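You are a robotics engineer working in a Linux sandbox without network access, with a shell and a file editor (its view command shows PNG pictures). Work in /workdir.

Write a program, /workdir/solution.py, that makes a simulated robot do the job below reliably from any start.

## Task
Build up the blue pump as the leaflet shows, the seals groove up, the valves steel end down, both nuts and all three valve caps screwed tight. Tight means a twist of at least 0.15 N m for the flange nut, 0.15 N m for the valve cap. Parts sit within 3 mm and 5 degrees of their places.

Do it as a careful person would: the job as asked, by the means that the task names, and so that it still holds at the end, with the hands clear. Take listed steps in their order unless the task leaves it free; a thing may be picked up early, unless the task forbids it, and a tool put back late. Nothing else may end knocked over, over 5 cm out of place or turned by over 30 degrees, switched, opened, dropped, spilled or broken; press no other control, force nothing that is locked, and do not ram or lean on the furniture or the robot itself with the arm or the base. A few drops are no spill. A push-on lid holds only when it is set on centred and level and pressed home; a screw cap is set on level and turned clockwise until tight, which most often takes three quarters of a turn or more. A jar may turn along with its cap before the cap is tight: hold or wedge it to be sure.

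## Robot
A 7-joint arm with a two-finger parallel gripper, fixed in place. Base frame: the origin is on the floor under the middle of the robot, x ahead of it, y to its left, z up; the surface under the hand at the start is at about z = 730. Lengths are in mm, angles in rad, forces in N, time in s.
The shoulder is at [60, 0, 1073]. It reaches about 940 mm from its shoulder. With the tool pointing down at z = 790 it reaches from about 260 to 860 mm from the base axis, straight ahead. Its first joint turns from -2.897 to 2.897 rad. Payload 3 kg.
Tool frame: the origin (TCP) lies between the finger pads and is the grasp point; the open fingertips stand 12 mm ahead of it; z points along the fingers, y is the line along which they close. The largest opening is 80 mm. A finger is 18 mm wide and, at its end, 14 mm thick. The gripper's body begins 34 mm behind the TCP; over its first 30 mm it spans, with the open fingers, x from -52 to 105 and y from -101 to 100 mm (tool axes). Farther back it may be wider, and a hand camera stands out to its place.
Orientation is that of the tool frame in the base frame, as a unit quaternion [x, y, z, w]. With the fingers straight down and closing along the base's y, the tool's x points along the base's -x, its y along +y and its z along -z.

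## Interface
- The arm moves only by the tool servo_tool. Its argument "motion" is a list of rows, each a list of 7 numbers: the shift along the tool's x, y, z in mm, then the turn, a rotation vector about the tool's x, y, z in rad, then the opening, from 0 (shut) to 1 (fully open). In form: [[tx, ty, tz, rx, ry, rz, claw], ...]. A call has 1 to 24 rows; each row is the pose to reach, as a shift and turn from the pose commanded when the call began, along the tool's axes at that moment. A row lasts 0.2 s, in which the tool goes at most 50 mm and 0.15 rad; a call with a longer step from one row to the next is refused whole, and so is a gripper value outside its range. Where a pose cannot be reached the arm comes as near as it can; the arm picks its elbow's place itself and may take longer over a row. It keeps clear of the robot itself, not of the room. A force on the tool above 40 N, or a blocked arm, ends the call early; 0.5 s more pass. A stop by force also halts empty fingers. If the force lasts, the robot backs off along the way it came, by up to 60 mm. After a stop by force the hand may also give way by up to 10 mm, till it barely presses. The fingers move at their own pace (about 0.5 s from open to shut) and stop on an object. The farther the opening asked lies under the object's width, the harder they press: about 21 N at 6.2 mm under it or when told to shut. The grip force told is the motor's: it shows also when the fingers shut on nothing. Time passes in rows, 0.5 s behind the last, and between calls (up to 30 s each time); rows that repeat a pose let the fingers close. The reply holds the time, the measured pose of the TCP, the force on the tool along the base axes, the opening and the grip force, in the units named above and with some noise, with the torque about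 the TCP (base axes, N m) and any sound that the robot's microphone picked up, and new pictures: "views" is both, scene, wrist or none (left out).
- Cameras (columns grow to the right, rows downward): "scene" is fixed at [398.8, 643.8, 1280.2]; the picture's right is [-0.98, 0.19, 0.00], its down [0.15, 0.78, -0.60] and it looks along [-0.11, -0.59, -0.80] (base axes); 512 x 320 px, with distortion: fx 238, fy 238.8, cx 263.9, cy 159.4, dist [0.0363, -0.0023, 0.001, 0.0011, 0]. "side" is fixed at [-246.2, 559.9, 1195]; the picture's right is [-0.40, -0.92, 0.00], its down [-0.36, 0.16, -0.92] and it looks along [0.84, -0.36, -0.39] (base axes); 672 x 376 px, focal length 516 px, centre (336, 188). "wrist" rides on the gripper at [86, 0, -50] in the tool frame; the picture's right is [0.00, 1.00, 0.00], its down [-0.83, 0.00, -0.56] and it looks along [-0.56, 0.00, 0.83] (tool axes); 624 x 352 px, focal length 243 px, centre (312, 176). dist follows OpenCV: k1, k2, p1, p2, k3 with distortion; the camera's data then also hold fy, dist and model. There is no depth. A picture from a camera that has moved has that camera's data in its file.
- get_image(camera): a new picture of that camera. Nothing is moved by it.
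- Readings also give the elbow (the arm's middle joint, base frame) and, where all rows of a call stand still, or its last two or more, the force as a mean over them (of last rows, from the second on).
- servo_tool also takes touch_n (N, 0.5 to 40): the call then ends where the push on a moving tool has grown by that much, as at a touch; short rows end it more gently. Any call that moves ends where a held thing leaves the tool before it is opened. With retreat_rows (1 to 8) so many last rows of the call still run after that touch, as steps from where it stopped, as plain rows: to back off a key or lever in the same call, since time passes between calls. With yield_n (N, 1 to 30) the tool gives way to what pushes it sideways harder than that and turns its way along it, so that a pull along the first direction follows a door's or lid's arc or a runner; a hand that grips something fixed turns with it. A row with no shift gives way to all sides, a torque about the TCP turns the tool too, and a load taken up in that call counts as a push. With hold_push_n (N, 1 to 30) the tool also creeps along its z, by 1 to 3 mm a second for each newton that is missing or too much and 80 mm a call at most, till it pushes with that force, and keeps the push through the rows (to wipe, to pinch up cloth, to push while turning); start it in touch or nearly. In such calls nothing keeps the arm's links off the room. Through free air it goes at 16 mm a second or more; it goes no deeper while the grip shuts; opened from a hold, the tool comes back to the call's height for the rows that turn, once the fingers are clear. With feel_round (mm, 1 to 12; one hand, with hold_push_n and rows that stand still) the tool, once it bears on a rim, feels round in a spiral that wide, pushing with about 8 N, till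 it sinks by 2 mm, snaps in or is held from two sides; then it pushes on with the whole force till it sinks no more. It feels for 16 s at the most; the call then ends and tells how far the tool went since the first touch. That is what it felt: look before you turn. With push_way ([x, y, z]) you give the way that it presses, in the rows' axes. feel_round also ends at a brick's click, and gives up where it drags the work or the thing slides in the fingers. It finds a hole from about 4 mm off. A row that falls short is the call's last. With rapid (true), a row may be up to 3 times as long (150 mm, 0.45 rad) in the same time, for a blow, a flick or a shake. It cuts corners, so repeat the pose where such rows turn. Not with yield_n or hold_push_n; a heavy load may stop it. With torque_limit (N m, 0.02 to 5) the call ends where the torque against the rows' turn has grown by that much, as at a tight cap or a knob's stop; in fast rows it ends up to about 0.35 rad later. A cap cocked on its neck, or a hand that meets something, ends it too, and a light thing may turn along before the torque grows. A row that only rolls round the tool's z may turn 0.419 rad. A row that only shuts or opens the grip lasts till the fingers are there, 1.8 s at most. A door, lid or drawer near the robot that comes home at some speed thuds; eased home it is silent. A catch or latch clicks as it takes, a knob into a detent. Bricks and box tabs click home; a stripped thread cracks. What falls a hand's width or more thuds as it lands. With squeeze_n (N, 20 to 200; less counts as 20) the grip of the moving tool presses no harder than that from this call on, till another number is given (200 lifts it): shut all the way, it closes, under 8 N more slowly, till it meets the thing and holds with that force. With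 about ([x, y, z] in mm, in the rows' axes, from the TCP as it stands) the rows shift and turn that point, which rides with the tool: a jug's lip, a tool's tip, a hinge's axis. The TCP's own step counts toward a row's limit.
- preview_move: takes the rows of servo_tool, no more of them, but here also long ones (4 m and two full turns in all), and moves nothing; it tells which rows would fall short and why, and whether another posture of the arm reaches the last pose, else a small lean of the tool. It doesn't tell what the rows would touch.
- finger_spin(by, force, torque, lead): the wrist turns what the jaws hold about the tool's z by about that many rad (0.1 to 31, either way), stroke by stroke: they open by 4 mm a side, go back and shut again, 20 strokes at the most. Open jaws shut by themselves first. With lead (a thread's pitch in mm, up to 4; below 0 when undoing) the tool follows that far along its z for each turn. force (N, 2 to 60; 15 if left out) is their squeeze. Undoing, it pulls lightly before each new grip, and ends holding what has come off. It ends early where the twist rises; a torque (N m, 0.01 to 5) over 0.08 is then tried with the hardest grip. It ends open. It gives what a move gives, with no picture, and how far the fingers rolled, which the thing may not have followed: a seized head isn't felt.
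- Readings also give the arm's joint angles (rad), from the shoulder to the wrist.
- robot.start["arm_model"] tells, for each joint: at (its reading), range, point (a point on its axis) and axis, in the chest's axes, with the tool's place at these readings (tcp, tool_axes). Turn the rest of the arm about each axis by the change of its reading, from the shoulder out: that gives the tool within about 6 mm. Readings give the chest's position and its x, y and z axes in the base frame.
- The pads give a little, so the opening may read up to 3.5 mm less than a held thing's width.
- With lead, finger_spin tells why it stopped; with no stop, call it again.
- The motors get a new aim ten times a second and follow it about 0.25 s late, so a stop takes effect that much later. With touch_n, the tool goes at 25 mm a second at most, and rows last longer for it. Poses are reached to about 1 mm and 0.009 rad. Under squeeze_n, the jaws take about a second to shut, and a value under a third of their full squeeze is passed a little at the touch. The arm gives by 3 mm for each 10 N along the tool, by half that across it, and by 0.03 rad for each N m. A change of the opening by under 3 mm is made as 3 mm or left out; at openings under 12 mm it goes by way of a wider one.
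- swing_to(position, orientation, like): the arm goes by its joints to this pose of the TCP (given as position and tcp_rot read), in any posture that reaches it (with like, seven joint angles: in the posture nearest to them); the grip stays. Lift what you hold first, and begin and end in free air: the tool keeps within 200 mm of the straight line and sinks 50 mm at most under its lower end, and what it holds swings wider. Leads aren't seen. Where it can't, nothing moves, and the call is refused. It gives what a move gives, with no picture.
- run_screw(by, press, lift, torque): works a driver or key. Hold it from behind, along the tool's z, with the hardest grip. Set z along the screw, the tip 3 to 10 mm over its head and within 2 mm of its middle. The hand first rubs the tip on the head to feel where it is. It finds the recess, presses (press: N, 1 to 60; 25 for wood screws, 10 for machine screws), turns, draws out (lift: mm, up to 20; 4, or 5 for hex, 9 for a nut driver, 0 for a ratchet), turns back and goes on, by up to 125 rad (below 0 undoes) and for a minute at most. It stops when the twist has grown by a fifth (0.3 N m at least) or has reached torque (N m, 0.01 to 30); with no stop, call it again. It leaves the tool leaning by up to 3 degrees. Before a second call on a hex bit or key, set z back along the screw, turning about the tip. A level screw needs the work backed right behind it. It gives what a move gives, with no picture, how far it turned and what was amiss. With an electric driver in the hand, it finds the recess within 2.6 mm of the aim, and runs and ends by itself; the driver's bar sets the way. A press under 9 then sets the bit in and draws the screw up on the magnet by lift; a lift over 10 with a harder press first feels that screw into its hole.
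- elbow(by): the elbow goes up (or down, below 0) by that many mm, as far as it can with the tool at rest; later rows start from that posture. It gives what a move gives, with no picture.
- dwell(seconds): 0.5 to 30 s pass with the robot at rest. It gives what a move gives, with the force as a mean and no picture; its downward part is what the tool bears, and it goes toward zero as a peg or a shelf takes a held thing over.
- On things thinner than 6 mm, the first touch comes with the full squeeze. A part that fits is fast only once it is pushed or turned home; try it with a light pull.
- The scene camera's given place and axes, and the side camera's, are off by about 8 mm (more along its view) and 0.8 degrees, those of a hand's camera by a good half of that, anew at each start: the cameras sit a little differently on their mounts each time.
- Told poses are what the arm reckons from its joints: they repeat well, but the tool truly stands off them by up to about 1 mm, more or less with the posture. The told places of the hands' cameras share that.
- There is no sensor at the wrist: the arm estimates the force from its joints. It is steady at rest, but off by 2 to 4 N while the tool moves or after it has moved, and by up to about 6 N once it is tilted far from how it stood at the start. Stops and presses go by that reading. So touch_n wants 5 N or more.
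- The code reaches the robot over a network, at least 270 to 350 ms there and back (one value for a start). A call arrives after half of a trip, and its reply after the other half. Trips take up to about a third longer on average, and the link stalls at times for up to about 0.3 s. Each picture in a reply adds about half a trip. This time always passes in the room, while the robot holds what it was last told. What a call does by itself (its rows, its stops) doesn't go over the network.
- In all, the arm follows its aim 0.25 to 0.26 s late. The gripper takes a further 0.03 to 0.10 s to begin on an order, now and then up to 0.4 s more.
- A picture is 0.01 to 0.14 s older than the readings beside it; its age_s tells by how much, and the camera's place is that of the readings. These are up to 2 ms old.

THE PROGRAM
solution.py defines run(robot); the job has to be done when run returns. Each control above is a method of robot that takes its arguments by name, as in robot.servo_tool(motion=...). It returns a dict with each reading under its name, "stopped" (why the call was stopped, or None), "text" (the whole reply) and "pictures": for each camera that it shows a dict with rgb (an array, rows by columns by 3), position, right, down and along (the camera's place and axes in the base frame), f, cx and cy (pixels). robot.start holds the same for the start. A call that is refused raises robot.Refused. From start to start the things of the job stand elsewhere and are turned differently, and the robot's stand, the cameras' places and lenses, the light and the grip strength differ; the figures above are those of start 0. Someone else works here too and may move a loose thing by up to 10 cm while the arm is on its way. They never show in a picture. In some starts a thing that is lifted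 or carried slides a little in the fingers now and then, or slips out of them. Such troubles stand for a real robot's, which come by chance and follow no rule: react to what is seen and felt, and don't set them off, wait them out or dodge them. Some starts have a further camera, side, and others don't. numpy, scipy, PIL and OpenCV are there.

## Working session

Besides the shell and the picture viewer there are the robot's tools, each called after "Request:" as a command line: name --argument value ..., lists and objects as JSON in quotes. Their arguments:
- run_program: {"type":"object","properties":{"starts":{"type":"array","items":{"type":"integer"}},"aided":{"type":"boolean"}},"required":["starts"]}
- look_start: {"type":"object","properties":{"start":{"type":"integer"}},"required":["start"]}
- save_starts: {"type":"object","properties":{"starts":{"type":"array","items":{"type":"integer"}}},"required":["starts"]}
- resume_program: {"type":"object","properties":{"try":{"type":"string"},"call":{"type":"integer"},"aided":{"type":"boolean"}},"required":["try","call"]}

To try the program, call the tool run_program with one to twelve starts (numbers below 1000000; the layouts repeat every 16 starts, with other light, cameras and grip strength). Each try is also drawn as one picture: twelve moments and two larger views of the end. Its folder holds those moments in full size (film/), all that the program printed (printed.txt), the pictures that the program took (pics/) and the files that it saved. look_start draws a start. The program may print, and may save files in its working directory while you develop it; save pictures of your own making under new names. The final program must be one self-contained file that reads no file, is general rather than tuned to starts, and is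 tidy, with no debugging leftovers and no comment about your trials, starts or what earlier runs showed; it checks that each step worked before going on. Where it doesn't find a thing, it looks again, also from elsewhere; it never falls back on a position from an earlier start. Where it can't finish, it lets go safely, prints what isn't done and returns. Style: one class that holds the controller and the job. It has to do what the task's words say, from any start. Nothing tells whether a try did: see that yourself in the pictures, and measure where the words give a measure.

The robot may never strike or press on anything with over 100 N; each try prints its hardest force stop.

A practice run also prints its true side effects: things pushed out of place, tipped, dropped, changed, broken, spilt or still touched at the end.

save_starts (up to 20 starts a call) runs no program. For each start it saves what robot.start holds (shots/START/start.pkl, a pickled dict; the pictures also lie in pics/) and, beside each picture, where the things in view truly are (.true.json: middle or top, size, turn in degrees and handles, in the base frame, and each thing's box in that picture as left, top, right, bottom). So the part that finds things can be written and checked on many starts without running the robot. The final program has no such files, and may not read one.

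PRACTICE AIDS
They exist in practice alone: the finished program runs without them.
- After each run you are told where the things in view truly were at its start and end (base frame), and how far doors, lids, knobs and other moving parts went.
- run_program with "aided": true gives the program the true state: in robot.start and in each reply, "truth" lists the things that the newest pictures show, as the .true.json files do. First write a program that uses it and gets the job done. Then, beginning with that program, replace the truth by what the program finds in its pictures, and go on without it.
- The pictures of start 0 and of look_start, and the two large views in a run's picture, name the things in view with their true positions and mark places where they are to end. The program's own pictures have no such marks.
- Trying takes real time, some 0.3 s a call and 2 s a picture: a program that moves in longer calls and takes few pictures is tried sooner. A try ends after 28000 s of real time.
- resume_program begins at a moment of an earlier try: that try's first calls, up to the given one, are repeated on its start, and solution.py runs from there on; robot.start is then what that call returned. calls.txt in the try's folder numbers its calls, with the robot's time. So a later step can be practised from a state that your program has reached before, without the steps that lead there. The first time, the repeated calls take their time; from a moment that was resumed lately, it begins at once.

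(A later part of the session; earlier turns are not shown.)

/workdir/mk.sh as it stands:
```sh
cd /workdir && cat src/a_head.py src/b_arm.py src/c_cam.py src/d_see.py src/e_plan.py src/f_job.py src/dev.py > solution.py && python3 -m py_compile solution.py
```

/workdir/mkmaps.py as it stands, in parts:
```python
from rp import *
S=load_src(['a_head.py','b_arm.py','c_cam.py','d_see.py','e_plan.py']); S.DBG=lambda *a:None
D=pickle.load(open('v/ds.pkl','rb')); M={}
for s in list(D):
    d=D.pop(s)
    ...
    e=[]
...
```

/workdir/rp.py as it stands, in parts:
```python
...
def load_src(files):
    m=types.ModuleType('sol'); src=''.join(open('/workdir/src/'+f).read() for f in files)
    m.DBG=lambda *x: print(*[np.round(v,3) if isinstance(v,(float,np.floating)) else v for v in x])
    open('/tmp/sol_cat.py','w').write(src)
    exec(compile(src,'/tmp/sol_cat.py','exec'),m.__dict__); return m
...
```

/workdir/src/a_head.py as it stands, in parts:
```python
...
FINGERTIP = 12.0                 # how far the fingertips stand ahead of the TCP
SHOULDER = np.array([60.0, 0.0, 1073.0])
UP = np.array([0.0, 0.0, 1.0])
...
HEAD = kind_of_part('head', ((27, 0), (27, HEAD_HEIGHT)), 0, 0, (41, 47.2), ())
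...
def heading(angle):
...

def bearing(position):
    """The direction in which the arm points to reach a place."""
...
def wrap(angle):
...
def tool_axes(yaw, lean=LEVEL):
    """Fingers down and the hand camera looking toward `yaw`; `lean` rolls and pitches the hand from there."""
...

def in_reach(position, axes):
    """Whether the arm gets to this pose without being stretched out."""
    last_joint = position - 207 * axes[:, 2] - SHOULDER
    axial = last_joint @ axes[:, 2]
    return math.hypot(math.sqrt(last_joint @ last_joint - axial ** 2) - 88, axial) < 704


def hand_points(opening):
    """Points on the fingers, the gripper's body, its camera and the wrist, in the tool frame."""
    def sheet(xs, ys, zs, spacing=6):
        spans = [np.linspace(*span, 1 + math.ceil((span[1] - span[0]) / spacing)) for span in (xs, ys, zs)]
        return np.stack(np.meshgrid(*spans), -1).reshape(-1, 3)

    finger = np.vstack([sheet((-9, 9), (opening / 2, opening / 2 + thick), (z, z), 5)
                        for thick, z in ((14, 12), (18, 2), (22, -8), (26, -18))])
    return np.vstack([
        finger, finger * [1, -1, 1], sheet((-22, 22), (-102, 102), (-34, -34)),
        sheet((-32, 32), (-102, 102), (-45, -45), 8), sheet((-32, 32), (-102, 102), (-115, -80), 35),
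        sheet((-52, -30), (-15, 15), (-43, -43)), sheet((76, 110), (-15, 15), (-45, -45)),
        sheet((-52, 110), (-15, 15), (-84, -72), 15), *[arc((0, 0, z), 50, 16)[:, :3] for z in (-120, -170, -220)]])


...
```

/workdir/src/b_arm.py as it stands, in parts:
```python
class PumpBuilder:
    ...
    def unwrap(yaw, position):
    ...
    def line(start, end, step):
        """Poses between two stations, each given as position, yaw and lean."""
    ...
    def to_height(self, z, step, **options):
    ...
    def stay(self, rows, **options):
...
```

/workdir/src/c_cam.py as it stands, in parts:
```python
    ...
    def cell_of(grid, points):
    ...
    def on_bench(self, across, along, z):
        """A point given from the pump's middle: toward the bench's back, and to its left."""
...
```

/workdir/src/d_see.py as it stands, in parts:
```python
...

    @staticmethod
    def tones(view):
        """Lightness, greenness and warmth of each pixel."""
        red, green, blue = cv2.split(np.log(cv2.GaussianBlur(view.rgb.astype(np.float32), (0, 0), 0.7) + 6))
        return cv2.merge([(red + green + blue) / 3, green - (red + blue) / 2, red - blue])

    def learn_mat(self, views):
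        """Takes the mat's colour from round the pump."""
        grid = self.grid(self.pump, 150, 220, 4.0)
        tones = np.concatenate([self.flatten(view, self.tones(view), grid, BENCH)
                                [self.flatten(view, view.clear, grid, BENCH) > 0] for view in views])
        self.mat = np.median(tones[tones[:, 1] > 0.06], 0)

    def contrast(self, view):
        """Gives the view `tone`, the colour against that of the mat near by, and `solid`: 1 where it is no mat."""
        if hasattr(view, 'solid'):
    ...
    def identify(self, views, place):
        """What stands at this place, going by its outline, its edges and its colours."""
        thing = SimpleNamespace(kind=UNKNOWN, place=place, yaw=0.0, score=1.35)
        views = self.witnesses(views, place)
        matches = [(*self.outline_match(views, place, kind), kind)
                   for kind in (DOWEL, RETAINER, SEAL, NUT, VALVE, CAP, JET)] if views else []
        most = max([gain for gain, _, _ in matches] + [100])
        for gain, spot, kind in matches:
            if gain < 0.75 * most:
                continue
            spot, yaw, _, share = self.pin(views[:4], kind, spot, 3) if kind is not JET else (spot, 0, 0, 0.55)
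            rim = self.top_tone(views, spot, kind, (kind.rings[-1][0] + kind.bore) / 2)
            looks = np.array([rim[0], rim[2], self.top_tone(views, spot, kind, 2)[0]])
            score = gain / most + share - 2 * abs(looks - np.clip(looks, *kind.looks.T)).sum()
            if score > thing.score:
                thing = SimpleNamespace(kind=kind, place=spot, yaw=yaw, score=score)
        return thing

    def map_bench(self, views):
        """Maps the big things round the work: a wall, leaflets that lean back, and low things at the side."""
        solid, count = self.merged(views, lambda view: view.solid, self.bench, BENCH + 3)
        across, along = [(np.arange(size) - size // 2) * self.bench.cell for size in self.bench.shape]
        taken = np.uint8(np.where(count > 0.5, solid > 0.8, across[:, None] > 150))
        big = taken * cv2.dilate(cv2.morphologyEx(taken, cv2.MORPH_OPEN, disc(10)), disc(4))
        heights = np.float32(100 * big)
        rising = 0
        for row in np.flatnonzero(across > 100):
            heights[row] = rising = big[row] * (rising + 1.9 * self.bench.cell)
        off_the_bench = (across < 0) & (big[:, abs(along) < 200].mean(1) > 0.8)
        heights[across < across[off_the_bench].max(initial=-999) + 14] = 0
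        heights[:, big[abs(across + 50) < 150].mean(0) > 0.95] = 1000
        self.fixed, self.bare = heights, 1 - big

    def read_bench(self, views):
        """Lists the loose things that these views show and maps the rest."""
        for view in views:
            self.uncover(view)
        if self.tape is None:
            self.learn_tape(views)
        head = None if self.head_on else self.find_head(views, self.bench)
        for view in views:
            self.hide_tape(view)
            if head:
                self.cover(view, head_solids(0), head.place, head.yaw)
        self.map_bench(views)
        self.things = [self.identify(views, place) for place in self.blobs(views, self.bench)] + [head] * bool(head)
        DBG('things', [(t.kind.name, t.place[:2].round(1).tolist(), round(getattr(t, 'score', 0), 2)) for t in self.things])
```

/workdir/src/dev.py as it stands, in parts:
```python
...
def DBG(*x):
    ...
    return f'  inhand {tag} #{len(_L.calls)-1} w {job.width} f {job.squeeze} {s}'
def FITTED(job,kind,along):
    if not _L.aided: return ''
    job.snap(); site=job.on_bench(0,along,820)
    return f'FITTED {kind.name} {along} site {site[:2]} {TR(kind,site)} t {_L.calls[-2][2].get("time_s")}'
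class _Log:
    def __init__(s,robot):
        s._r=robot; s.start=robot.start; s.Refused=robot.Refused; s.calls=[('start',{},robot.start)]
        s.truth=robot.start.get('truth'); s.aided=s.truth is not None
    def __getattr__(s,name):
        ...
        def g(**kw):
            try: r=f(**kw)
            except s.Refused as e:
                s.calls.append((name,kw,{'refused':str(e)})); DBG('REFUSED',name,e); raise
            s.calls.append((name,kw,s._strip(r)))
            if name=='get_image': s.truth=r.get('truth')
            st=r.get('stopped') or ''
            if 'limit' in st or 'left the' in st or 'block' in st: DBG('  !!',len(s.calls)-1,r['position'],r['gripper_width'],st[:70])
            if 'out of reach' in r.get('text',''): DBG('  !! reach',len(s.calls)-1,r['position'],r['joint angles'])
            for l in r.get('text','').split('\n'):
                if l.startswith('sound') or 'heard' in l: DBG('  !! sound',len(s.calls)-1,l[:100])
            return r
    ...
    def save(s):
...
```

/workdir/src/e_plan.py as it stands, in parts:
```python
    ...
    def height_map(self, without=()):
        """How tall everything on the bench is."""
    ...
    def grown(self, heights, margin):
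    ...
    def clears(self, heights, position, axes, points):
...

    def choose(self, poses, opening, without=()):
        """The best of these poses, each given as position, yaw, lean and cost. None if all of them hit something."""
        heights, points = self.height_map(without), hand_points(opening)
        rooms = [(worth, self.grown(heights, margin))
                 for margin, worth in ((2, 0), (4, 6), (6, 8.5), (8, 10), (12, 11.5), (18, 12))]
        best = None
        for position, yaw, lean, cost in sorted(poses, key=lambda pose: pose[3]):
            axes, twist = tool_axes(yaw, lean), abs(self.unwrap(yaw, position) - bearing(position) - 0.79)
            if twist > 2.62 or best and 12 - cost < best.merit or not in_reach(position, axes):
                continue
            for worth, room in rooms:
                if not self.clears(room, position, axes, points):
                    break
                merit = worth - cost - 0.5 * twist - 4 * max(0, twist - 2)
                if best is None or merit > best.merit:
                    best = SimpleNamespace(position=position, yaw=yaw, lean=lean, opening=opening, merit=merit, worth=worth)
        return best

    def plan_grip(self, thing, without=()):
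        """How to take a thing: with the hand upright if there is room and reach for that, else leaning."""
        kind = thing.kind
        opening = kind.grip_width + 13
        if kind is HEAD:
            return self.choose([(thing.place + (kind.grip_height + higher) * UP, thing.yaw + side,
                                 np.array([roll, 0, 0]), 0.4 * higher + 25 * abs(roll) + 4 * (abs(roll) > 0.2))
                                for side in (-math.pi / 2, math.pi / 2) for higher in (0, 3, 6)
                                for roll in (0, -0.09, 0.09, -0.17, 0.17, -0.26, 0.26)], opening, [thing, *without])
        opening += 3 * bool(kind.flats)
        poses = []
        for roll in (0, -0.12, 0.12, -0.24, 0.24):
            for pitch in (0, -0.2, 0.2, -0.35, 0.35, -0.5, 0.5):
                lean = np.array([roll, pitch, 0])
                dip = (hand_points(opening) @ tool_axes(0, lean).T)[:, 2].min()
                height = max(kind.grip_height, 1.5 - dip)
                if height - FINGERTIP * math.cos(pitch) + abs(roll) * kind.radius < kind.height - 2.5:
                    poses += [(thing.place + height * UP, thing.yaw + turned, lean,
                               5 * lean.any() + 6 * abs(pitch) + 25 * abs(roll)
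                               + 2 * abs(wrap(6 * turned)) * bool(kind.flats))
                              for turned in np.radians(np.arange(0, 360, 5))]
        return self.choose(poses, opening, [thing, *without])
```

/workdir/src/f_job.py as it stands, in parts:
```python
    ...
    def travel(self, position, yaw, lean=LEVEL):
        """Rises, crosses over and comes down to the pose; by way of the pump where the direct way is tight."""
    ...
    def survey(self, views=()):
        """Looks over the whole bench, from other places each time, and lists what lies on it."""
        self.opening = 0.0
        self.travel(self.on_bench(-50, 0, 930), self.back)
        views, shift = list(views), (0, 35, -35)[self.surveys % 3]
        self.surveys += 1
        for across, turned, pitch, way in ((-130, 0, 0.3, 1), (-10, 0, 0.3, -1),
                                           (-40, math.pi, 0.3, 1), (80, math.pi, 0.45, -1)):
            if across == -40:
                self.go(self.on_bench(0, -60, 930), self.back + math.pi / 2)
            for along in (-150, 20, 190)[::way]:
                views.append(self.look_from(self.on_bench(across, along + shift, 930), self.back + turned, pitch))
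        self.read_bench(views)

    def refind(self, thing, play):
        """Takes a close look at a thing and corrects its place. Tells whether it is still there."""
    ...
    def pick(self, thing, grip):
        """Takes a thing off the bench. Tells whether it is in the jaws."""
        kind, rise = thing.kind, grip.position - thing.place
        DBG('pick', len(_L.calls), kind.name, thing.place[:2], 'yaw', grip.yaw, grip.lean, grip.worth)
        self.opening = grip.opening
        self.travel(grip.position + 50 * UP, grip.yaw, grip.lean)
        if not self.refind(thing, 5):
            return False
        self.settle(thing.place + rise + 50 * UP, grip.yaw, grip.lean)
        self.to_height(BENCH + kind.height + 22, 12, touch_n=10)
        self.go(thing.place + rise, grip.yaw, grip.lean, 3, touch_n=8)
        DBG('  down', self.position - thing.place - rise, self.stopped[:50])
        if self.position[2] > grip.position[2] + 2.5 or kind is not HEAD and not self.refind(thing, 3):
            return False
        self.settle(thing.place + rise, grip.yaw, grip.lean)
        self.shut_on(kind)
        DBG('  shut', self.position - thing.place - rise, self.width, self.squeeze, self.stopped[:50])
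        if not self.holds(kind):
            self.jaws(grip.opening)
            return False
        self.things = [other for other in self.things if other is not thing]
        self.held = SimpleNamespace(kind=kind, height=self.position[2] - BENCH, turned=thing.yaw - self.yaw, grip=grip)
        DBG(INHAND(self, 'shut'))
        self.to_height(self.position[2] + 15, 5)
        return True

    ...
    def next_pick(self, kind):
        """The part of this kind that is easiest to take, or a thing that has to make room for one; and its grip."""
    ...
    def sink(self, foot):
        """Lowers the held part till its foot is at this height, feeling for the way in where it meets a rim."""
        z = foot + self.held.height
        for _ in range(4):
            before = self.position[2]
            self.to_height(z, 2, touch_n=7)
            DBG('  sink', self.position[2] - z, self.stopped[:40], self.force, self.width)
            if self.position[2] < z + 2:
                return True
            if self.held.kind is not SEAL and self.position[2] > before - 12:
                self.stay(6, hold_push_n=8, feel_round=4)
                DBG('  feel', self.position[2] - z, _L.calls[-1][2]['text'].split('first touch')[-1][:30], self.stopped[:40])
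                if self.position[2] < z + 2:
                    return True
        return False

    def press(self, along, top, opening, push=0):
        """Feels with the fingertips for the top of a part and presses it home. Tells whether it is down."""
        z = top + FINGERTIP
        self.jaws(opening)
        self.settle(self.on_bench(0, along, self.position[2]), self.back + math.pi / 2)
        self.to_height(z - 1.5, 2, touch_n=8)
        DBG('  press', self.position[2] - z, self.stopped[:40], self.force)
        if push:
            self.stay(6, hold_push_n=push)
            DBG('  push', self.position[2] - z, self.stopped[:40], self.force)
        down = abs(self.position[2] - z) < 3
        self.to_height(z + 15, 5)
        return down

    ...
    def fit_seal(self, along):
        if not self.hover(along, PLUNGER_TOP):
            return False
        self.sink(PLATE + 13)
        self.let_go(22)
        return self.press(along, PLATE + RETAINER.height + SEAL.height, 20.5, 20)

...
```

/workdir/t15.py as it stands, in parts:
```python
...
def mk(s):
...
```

View /workdir/v/a.png

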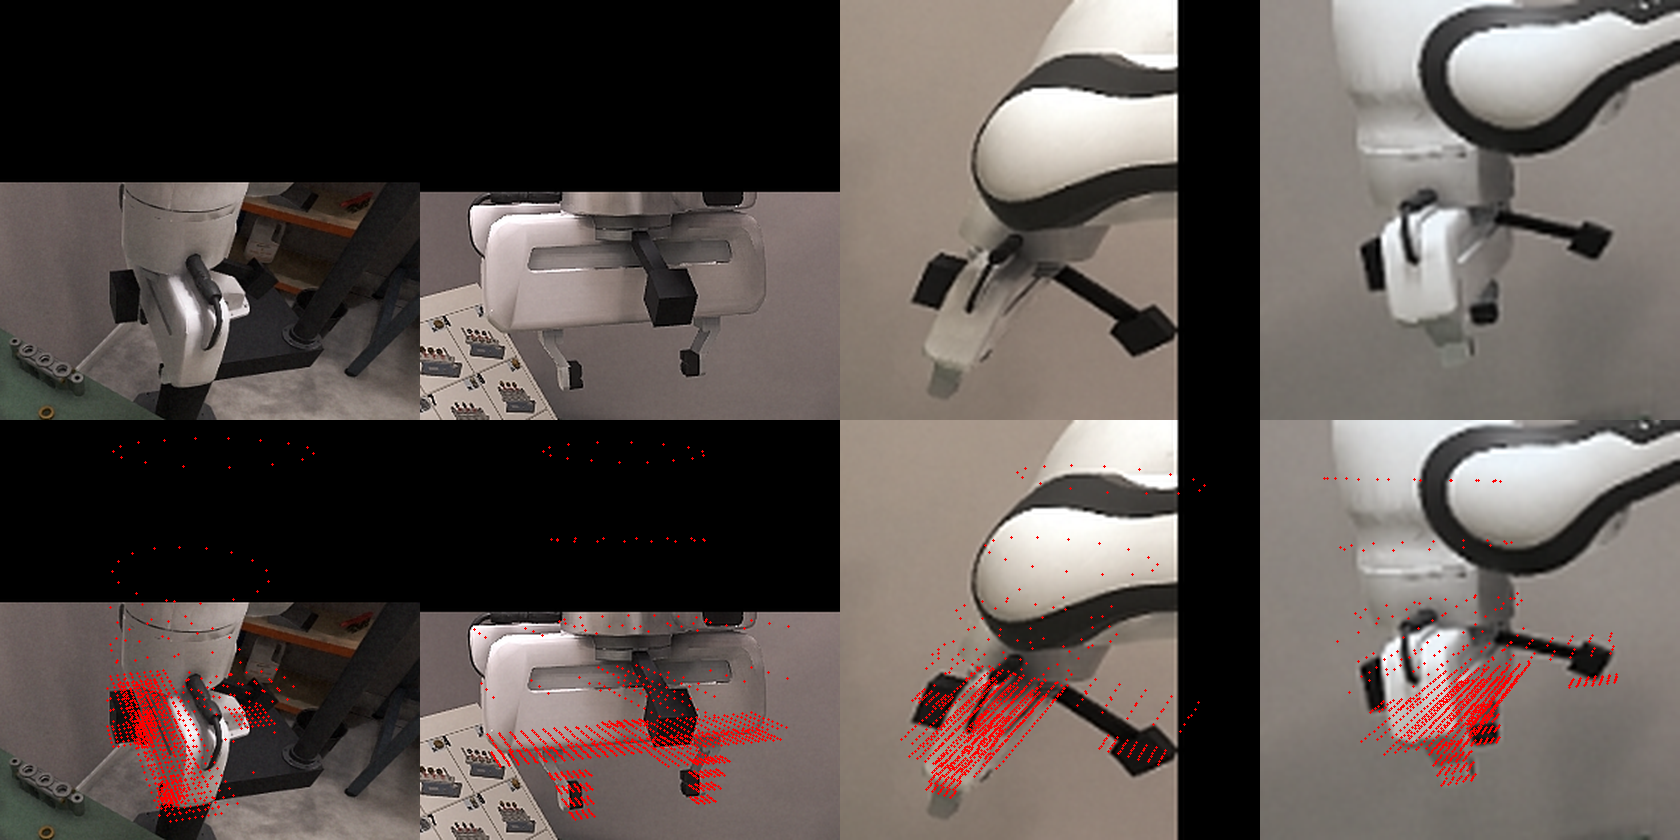

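```bash
cd /workdir && python3 - <<'EOF'
p='src/a_head.py'; s=open(p).read()
old=s[s.index("def in_reach("):s.index("def hand_points(")]
s=s.replace(old,'''def stretch(position, axes):
    """The distance from the shoulder to the wrist at this pose; 719 with the arm straight."""
    last_joint = position - 207 * axes[:, 2] - SHOULDER
    axial = last_joint @ axes[:, 2]
    return math.hypot(math.sqrt(last_joint @ last_joint - axial ** 2) - 88, axial)


''')
s=s.replace('''        finger, finger * [1, -1, 1], sheet((-22, 22), (-102, 102), (-34, -34)),
        sheet((-32, 32), (-102, 102), (-45, -45), 8), sheet((-32, 32), (-102, 102), (-115, -80), 35),
''','''        finger, finger * [1, -1, 1], sheet((-22, 22), (-102, 102), (-34, -34)),
        sheet((-32, 32), (-60, 60), (-45, -45), 8), sheet((-26, 26), (-102, 102), (-115, -55), 30),
''')
open(p,'w').write(s)

p='src/d_see.py'; s=open(p).read()
s=s.replace('''    def map_bench(self, views):''','''    @staticmethod
    def side_shadows(big, across, along):
        """The wedges beside the leaflet that it hides from the camera but does not fill."""
        front = across[(big * (across[:, None] > 100)).argmax(0)]
        middle = abs(along) < 100
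        slope, offset = np.polyfit(along[middle], front[middle], 1)
        behind = across[:, None] - slope * along - offset
        off_the_edge = along[abs(front - slope * along - offset) > 5]
        ends = off_the_edge[off_the_edge < 0].max(initial=-999), off_the_edge[off_the_edge > 0].min(initial=999)
        if not 300 < ends[1] - ends[0] < 600:
            return np.zeros(big.shape, bool)
        aside = np.maximum(ends[0] - along - slope * behind, along + slope * behind - ends[1])
        return (aside > 2) & (aside < behind + 8) & (across[:, None] < 290)

    def map_bench(self, views):''')
s=s.replace('''        heights = np.float32(100 * big)
        rising = 0
        for row in np.flatnonzero(across > 100):
            heights[row] = rising = big[row] * (rising + 1.9 * self.bench.cell)
''','''        heights, upright = np.float32(100 * big), big * ~self.side_shadows(big, across, along)
        rising = 0
        for row in np.flatnonzero(across > 100):
            heights[row] = rising = upright[row] * (rising + 1.9 * self.bench.cell)
''')
open(p,'w').write(s)

p='src/e_plan.py'; s=open(p).read()
old=s[s.index("    def choose("):]
new='''    def choose(self, poses, opening, without=()):
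        """The best of these poses, each given as position, yaw, lean and cost. None if all of them hit something."""
        heights, points = self.height_map(without), hand_points(opening)
        rooms = [(worth, self.grown(heights, margin))
                 for margin, worth in ((2, 0), (4, 6), (6, 8.5), (8, 10), (12, 11.5), (18, 12))]
        best = None
        for position, yaw, lean, cost in sorted(poses, key=lambda pose: pose[3]):
            if best and 12 - cost < best.merit:
                break
            axes, twist = tool_axes(yaw, lean), abs(self.unwrap(yaw, position) - bearing(position) - 0.79)
            strain = max(0, stretch(position, axes) - 703)
            if twist > 2.62 or strain > 10:
                continue
            for worth, room in rooms:
                if not self.clears(room, position, axes, points):
                    break
                merit = worth - cost - 0.5 * twist - 4 * max(0, twist - 2) - 0.7 * strain
                if best is None or merit > best.merit:
                    best = SimpleNamespace(position=position, yaw=yaw, lean=lean, opening=opening, merit=merit,
                                           worth=worth)
        return best

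    def plan_grip(self, thing, without=()):
        """How to take a thing: with the hand upright if there is room and reach for that, else leaning."""
        kind = thing.kind
        opening = kind.grip_width + 13
        if kind is HEAD:
            return self.choose([(thing.place + (kind.grip_height + higher) * UP, thing.yaw + side,
                                 np.array([roll, 0, 0]), 0.4 * higher + 25 * abs(roll) + 2 * bool(roll))
                                for side in (-math.pi / 2, math.pi / 2) for higher in (0, 3, 6)
                                for roll in (0, -0.09, 0.09, -0.17, 0.17, -0.26, 0.26)], opening, [thing, *without])
        opening += 3 * bool(kind.flats)
        points, poses = hand_points(opening), []
        for roll in 0.08 * np.arange(-3, 4):
            for pitch in 0.1 * np.arange(-7, 8):
                lean = np.array([roll, pitch, 0])
                lowest = max(kind.grip_height, 1.5 - (points @ tool_axes(0, lean)[2]).min())
                for height in (lowest, lowest + 3):
                    overlap = kind.height - height + FINGERTIP * math.cos(pitch) - abs(roll) * kind.grip_width / 2
                    cost = 4 * lean.any() + 6 * abs(pitch) + 25 * abs(roll) + (height - lowest) + max(0, 5 - overlap)
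                    if overlap > 2.5:
                        poses += [(thing.place + height * UP, thing.yaw + turned, lean,
                                   cost + 2 * abs(wrap(6 * turned)) * bool(kind.flats))
                                  for turned in np.radians(np.arange(0, 360, 5))]
        return self.choose(poses, opening, [thing, *without])
'''
s=s.replace(old,new)
open(p,'w').write(s)
EOF
python3 mkmaps.py >/dev/null
cat > t17.py <<'EOF'
from t15 import *
import time
ims=[]
for s in M:
    job=mk(s); odd=[]; t=time.time()
    im=cv2.cvtColor((255*np.sqrt(np.clip(job.height_map()/300,0,1))).astype(np.uint8),cv2.COLOR_GRAY2RGB)
    for k in (S.DOWEL,S.RETAINER,S.SEAL,S.HEAD,S.NUT,S.VALVE,S.CAP):
        while any(x.kind is k for x in job.things):
            x,g=job.next_pick(k)
            if not g:
                x=[x for x in job.things if x.kind is k][0]; job.things=[y for y in job.things if y is not x]
                r,c=job.cell_of(job.bench,x.place); odd.append((k.name,None)); cv2.circle(im,(int(c),int(r)),11,(255,0,0),2); continue
            job.things=[y for y in job.things if y is not x]; r,c=job.cell_of(job.bench,x.place)
            if g.lean.any() or g.worth<6 or x.kind is not k: odd.append((x.kind.name+'*'*(x.kind is not k),g.worth,*g.lean[:2].round(2).tolist(),round(g.position[2]),round(S.stretch(g.position,S.tool_axes(g.yaw,g.lean)))))
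            r2,c2=job.cell_of(job.bench,x.place-50*S.heading(g.yaw)); cv2.line(im,(int(c),int(r)),(int(c2),int(r2)),(255,255,0) if g.lean.any() else (0,255,0))
        if k is S.HEAD: job.head_on=True
    ims.append(im[::-1,::-1])
    print(s,round(time.time()-t),str(odd).replace("'",'').replace(', ',' '))
Image.fromarray(np.vstack([np.hstack(ims[i:i+4]) for i in (0,4,8,12)])).save('v/m.png')
EOF
python3 t17.py
```

```text
0 1 [(seal 11.5 0.0 0.2 745 516)]
1 1 [(head 12 -0.26 0.0 771 329) (nut 11.5 0.0 -0.2 747 672) (nut 8.5 0.0 0.4 747 638) (cap 10 0.0 0.1 750 550)]
2 2 [(retainer 10 0.0 0.7 746 695) (retainer 6 0.0 0.5 746 704) (head 8.5 -0.09 0.0 771 413) (nut 10 0.0 0.5 747 600) (nut 11.5 0.0 -0.5 747 561)]
3 1 [(dowel 11.5 0.0 0.5 746 667) (seal 11.5 0.0 -0.3 746 462)]
4 1 [(head 0 -0.26 0.0 771 349)]
5 1 [(seal 11.5 0.0 -0.2 745 590) (head 10 -0.26 0.0 771 332)]
6 1 [(retainer 12 0.0 0.2 745 691) (seal 12 0.0 -0.2 745 691)]
7 1 [(valve 11.5 0.0 -0.2 757 490)]
8 2 [(dowel 11.5 0.0 0.2 745 636) (seal 10 0.0 0.1 744 631) (seal 10 0.0 0.3 746 627) (cap 6 0.0 -0.2 750 393)]
9 3 [(head* 12 0 0 771 399) (retainer 6 0.0 -0.2 745 426) (cap 11.5 -0.16 -0.4 751 489)]
10 2 [(retainer 11.5 0.0 0.2 745 569) (retainer 10 0.0 -0.2 745 586) (head 10 -0.26 0.0 771 299) (nut 10 0.24 -0.1 751 700)]
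11 1 [(cap 11.5 0.0 -0.5 750 484)]
12 2 [(head* 12 0 0 771 266) (retainer 11.5 0.0 -0.3 746 327) (cap 11.5 0.0 -0.3 750 455)]
13 3 [(head* 10 0 0 771 308) (dowel 6 0.0 -0.5 749 327)]
14 1 [(nut 10 0.08 -0.5 749 702) (cap 10 0.0 -0.4 750 549)]
15 4 [(dowel 11.5 0.0 0.3 746 676) (head* 10 0 0 771 402) (dowel 6 0.0 -0.2 745 441) (retainer 11.5 0.0 0.4 746 694)]
```

View /workdir/v/m.png

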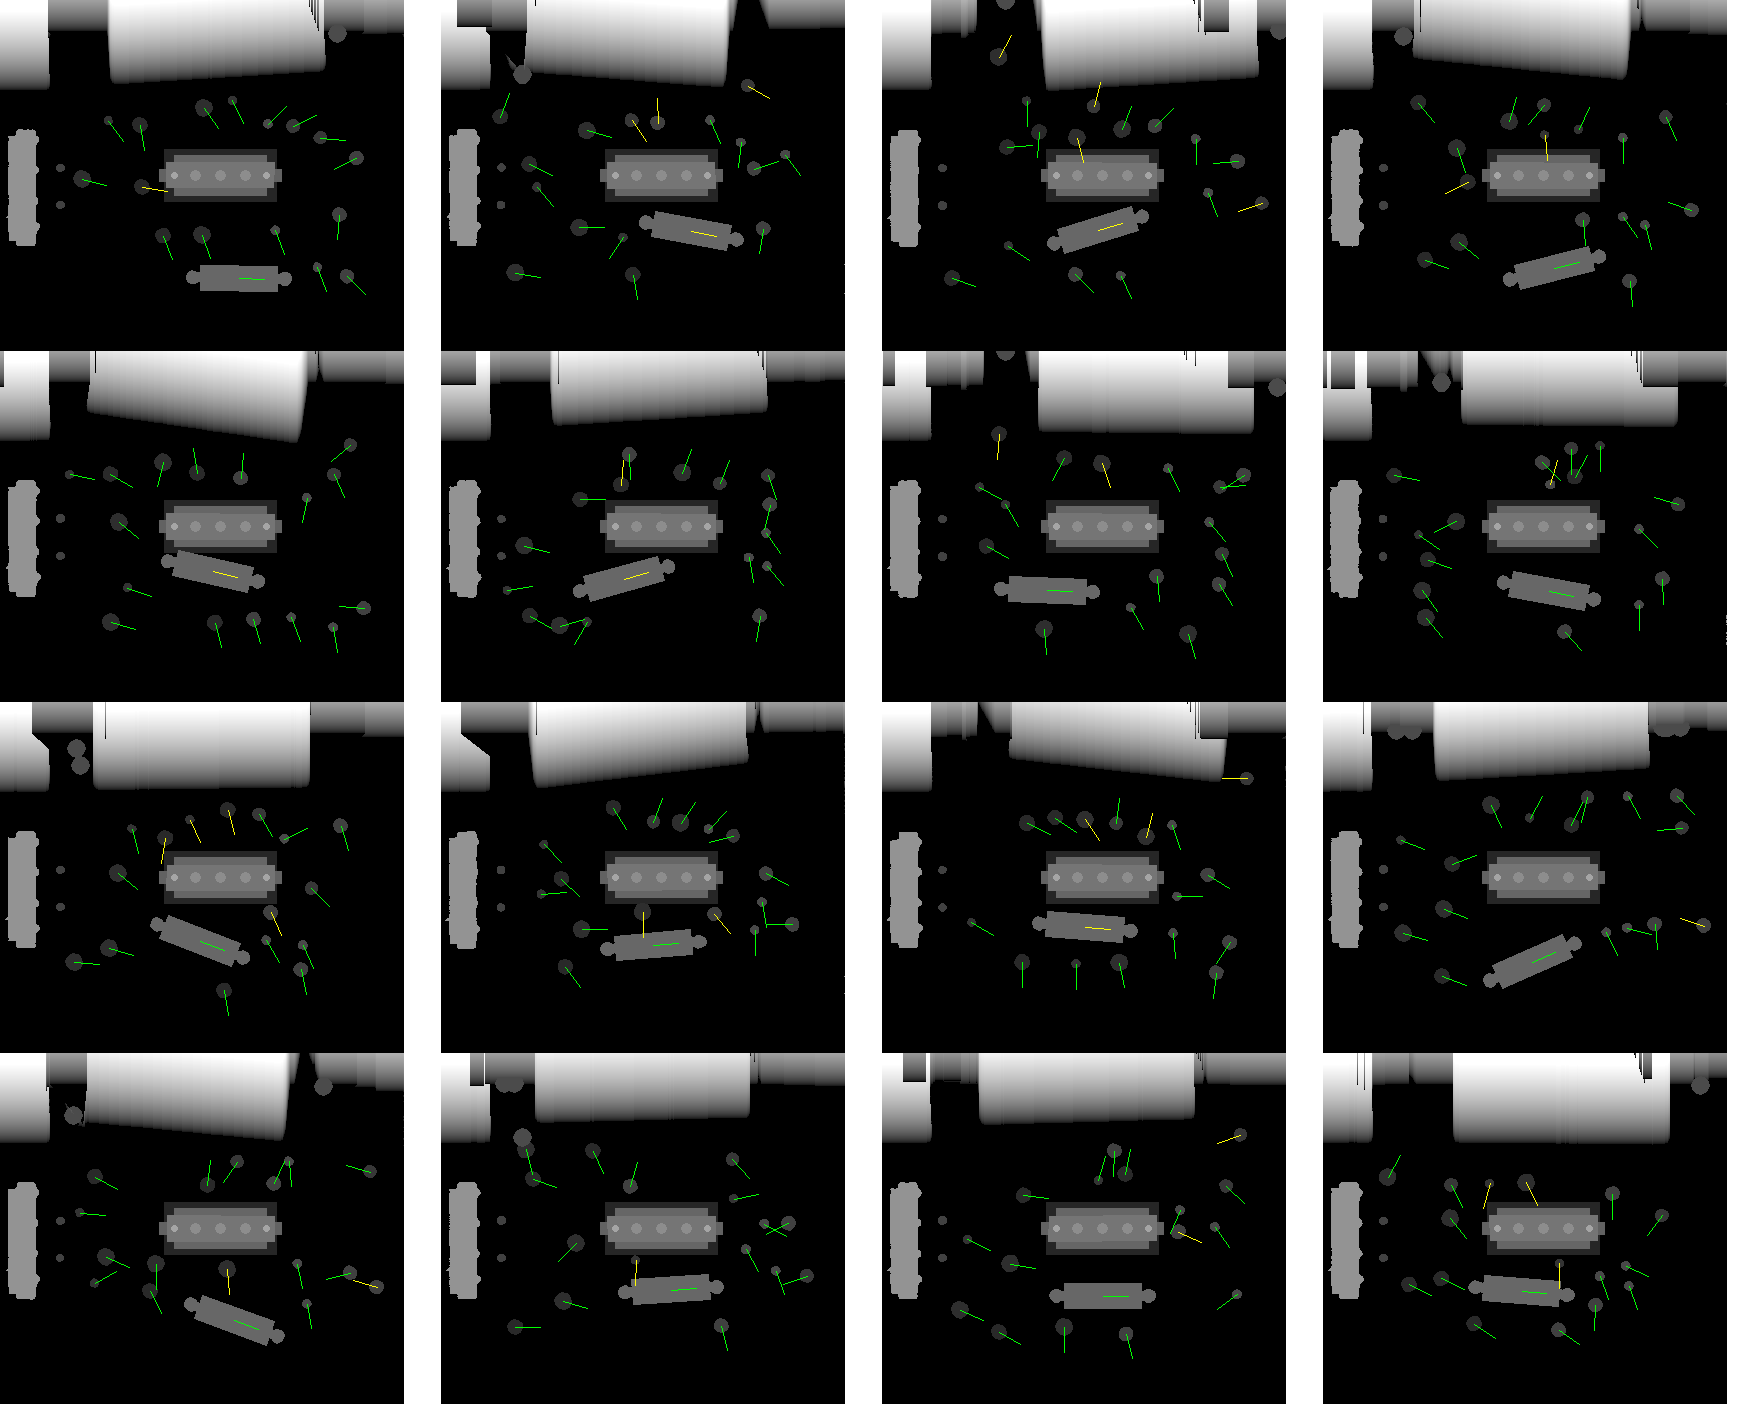

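```bash
cd /workdir && python3 - <<'EOF'
def sub(p,a,b):
    s=open(p).read(); assert a in s,(p,a); open(p,'w').write(s.replace(a,b))
sub('src/e_plan.py','np.arange(-7, 8)','np.arange(-4, 8)')
sub('src/e_plan.py','25 * abs(roll) + 2 * bool(roll))','25 * abs(roll) + 2 * bool(roll) + 2 * (abs(roll) > 0.2))')
sub('src/d_see.py','(aside < behind + 8)','(aside < np.minimum(behind + 8, 70))')
sub('src/d_see.py',"DBG('things', [(t.kind.name, t.place[:2].round(1).tolist(), round(getattr(t, 'score', 0), 2)) for t in self.things])","DBG(THINGS(self))")
sub('src/d_see.py',"score=1.35)","score=1.42)")
sub('src/f_job.py','''        self.opening = 0.0
        self.travel(self.on_bench(-50, 0, 930), self.back)
''','''        self.travel(self.on_bench(-50, 0, 930), self.back)
        self.opening = 0.0
''')
sub('src/f_job.py',''' or kind is not HEAD and not self.refind(thing, 3):''',''':''')
sub('src/f_job.py','''        self.to_height(z - 1.5, 2, touch_n=8)
        DBG('  press', self.position[2] - z, self.stopped[:40], self.force)
        if push:
            self.stay(6, hold_push_n=push)
            DBG('  push', self.position[2] - z, self.stopped[:40], self.force)
        down = abs(self.position[2] - z) < 3
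''','''        for _ in range(4):
            self.to_height(z - 2.5, 1.5, touch_n=push)
            DBG('  press', self.position[2] - z, self.stopped[:40], self.force)
            if self.position[2] < z + 1.5:
                break
        down = abs(self.position[2] - z) < 1.8
''')
sub('src/f_job.py','opening, push=0)','opening, push=8)')
sub('src/f_job.py','SEAL.height, 20.5, 20)','SEAL.height, 20.5, 13)')
sub('src/dev.py','def FITTED','''def THINGS(job):
    s='things '+' '.join(f'{t.kind.name[:3]}({t.place[0]:.0f},{t.place[1]:.0f})'+(f'{t.score:.1f}' if getattr(t,'score',2)<1.6 else '') for t in job.things)
    return s
def FITTED''')
sub('src/dev.py',"            if name=='get_image': s.truth=r.get('truth')\n","""            if name=='get_image':
                s.truth=r.get('truth'); T=s.truth or []
                for t in (T['things'] if isinstance(T,dict) else T):
                    k=(t['name'],*t['centre'],t['tilt'])
                    if t['tilt']>12 and k not in s.odd: s.odd.add(k); DBG('  !! tilted',len(s.calls)-1,k)
""")
sub('src/dev.py',"s.aided=s.truth is not None","s.aided=s.truth is not None; s.odd=set()")
EOF
python3 mkmaps.py >/dev/null; python3 t17.py; sh mk.sh
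```

```text
0 1 [(seal 11.5 0.0 0.2 745 516)]
1 1 [(head 12 -0.26 0.0 771 329) (nut 11.5 0.0 -0.2 747 672) (nut 8.5 0.0 0.4 747 638) (cap 10 0.0 0.1 750 550)]
2 2 [(retainer 10 0.0 0.7 746 695) (retainer 6 0.0 0.5 746 704) (head 8.5 -0.09 0.0 771 413) (nut 10 0.0 0.5 747 600) (nut 11.5 0.0 -0.4 747 572)]
3 1 [(dowel 11.5 0.0 0.5 746 667) (seal 11.5 0.0 -0.3 746 462)]
4 1 [(head 0 -0.17 0.0 777 358)]
5 1 [(seal 11.5 0.0 -0.2 745 590) (head 10 -0.26 0.0 771 332)]
6 1 [(retainer 12 0.0 0.2 745 691) (seal 12 0.0 -0.2 745 691)]
7 1 [(valve 11.5 0.0 -0.2 757 490)]
8 1 [(dowel 11.5 0.0 0.2 745 636) (seal 10 0.0 0.1 744 631) (seal 10 0.0 0.3 746 627) (cap 6 0.0 -0.2 750 393)]
9 2 [(head* 12 0 0 771 399) (retainer 6 0.0 -0.2 745 426) (cap 11.5 -0.16 -0.4 751 489)]
10 2 [(retainer 11.5 0.0 0.2 745 569) (retainer 10 0.0 -0.2 745 586) (head 10 -0.26 0.0 771 299) (nut 10 0.24 -0.1 751 700)]
11 1 [(cap 11.5 0.0 -0.4 750 480)]
12 2 [(head* 12 0 0 771 266) (retainer 11.5 0.0 -0.3 746 327) (cap 11.5 0.0 -0.3 750 455)]
13 3 [(head* 10 0 0 771 308) (dowel 6 0.0 0.5 749 327)]
14 1 [(nut 10 -0.08 0.5 749 702) (cap 10 0.0 -0.4 750 549)]
15 4 [(dowel 11.5 0.0 0.3 746 676) (head* 10 0 0 771 402) (dowel 6 0.0 -0.2 745 441) (retainer 11.5 0.0 0.4 746 694)]
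Traceback (most recent call last):
  File "/workdir/mkmaps.py", line 9, in <module>
    job.read_bench(V)
    ~~~~~~~~~~~~~~^^^
  File "/tmp/sol_cat.py", line 788, in read_bench
    DBG(THINGS(self))
        ^^^^^^
NameError: name 'THINGS' is not defined
```

```bash
cd /workdir && sed -i "s|    open('/tmp/sol_cat.py','w').write(src)|    m.THINGS=m.TR=m.INHAND=m.FITTED=lambda *a:''\n    open('/tmp/sol_cat.py','w').write(src)|" rp.py && python3 mkmaps.py | tail -1
```

```text
15 hex yaw err [2, 3, 2, -3] min score 1.64
```

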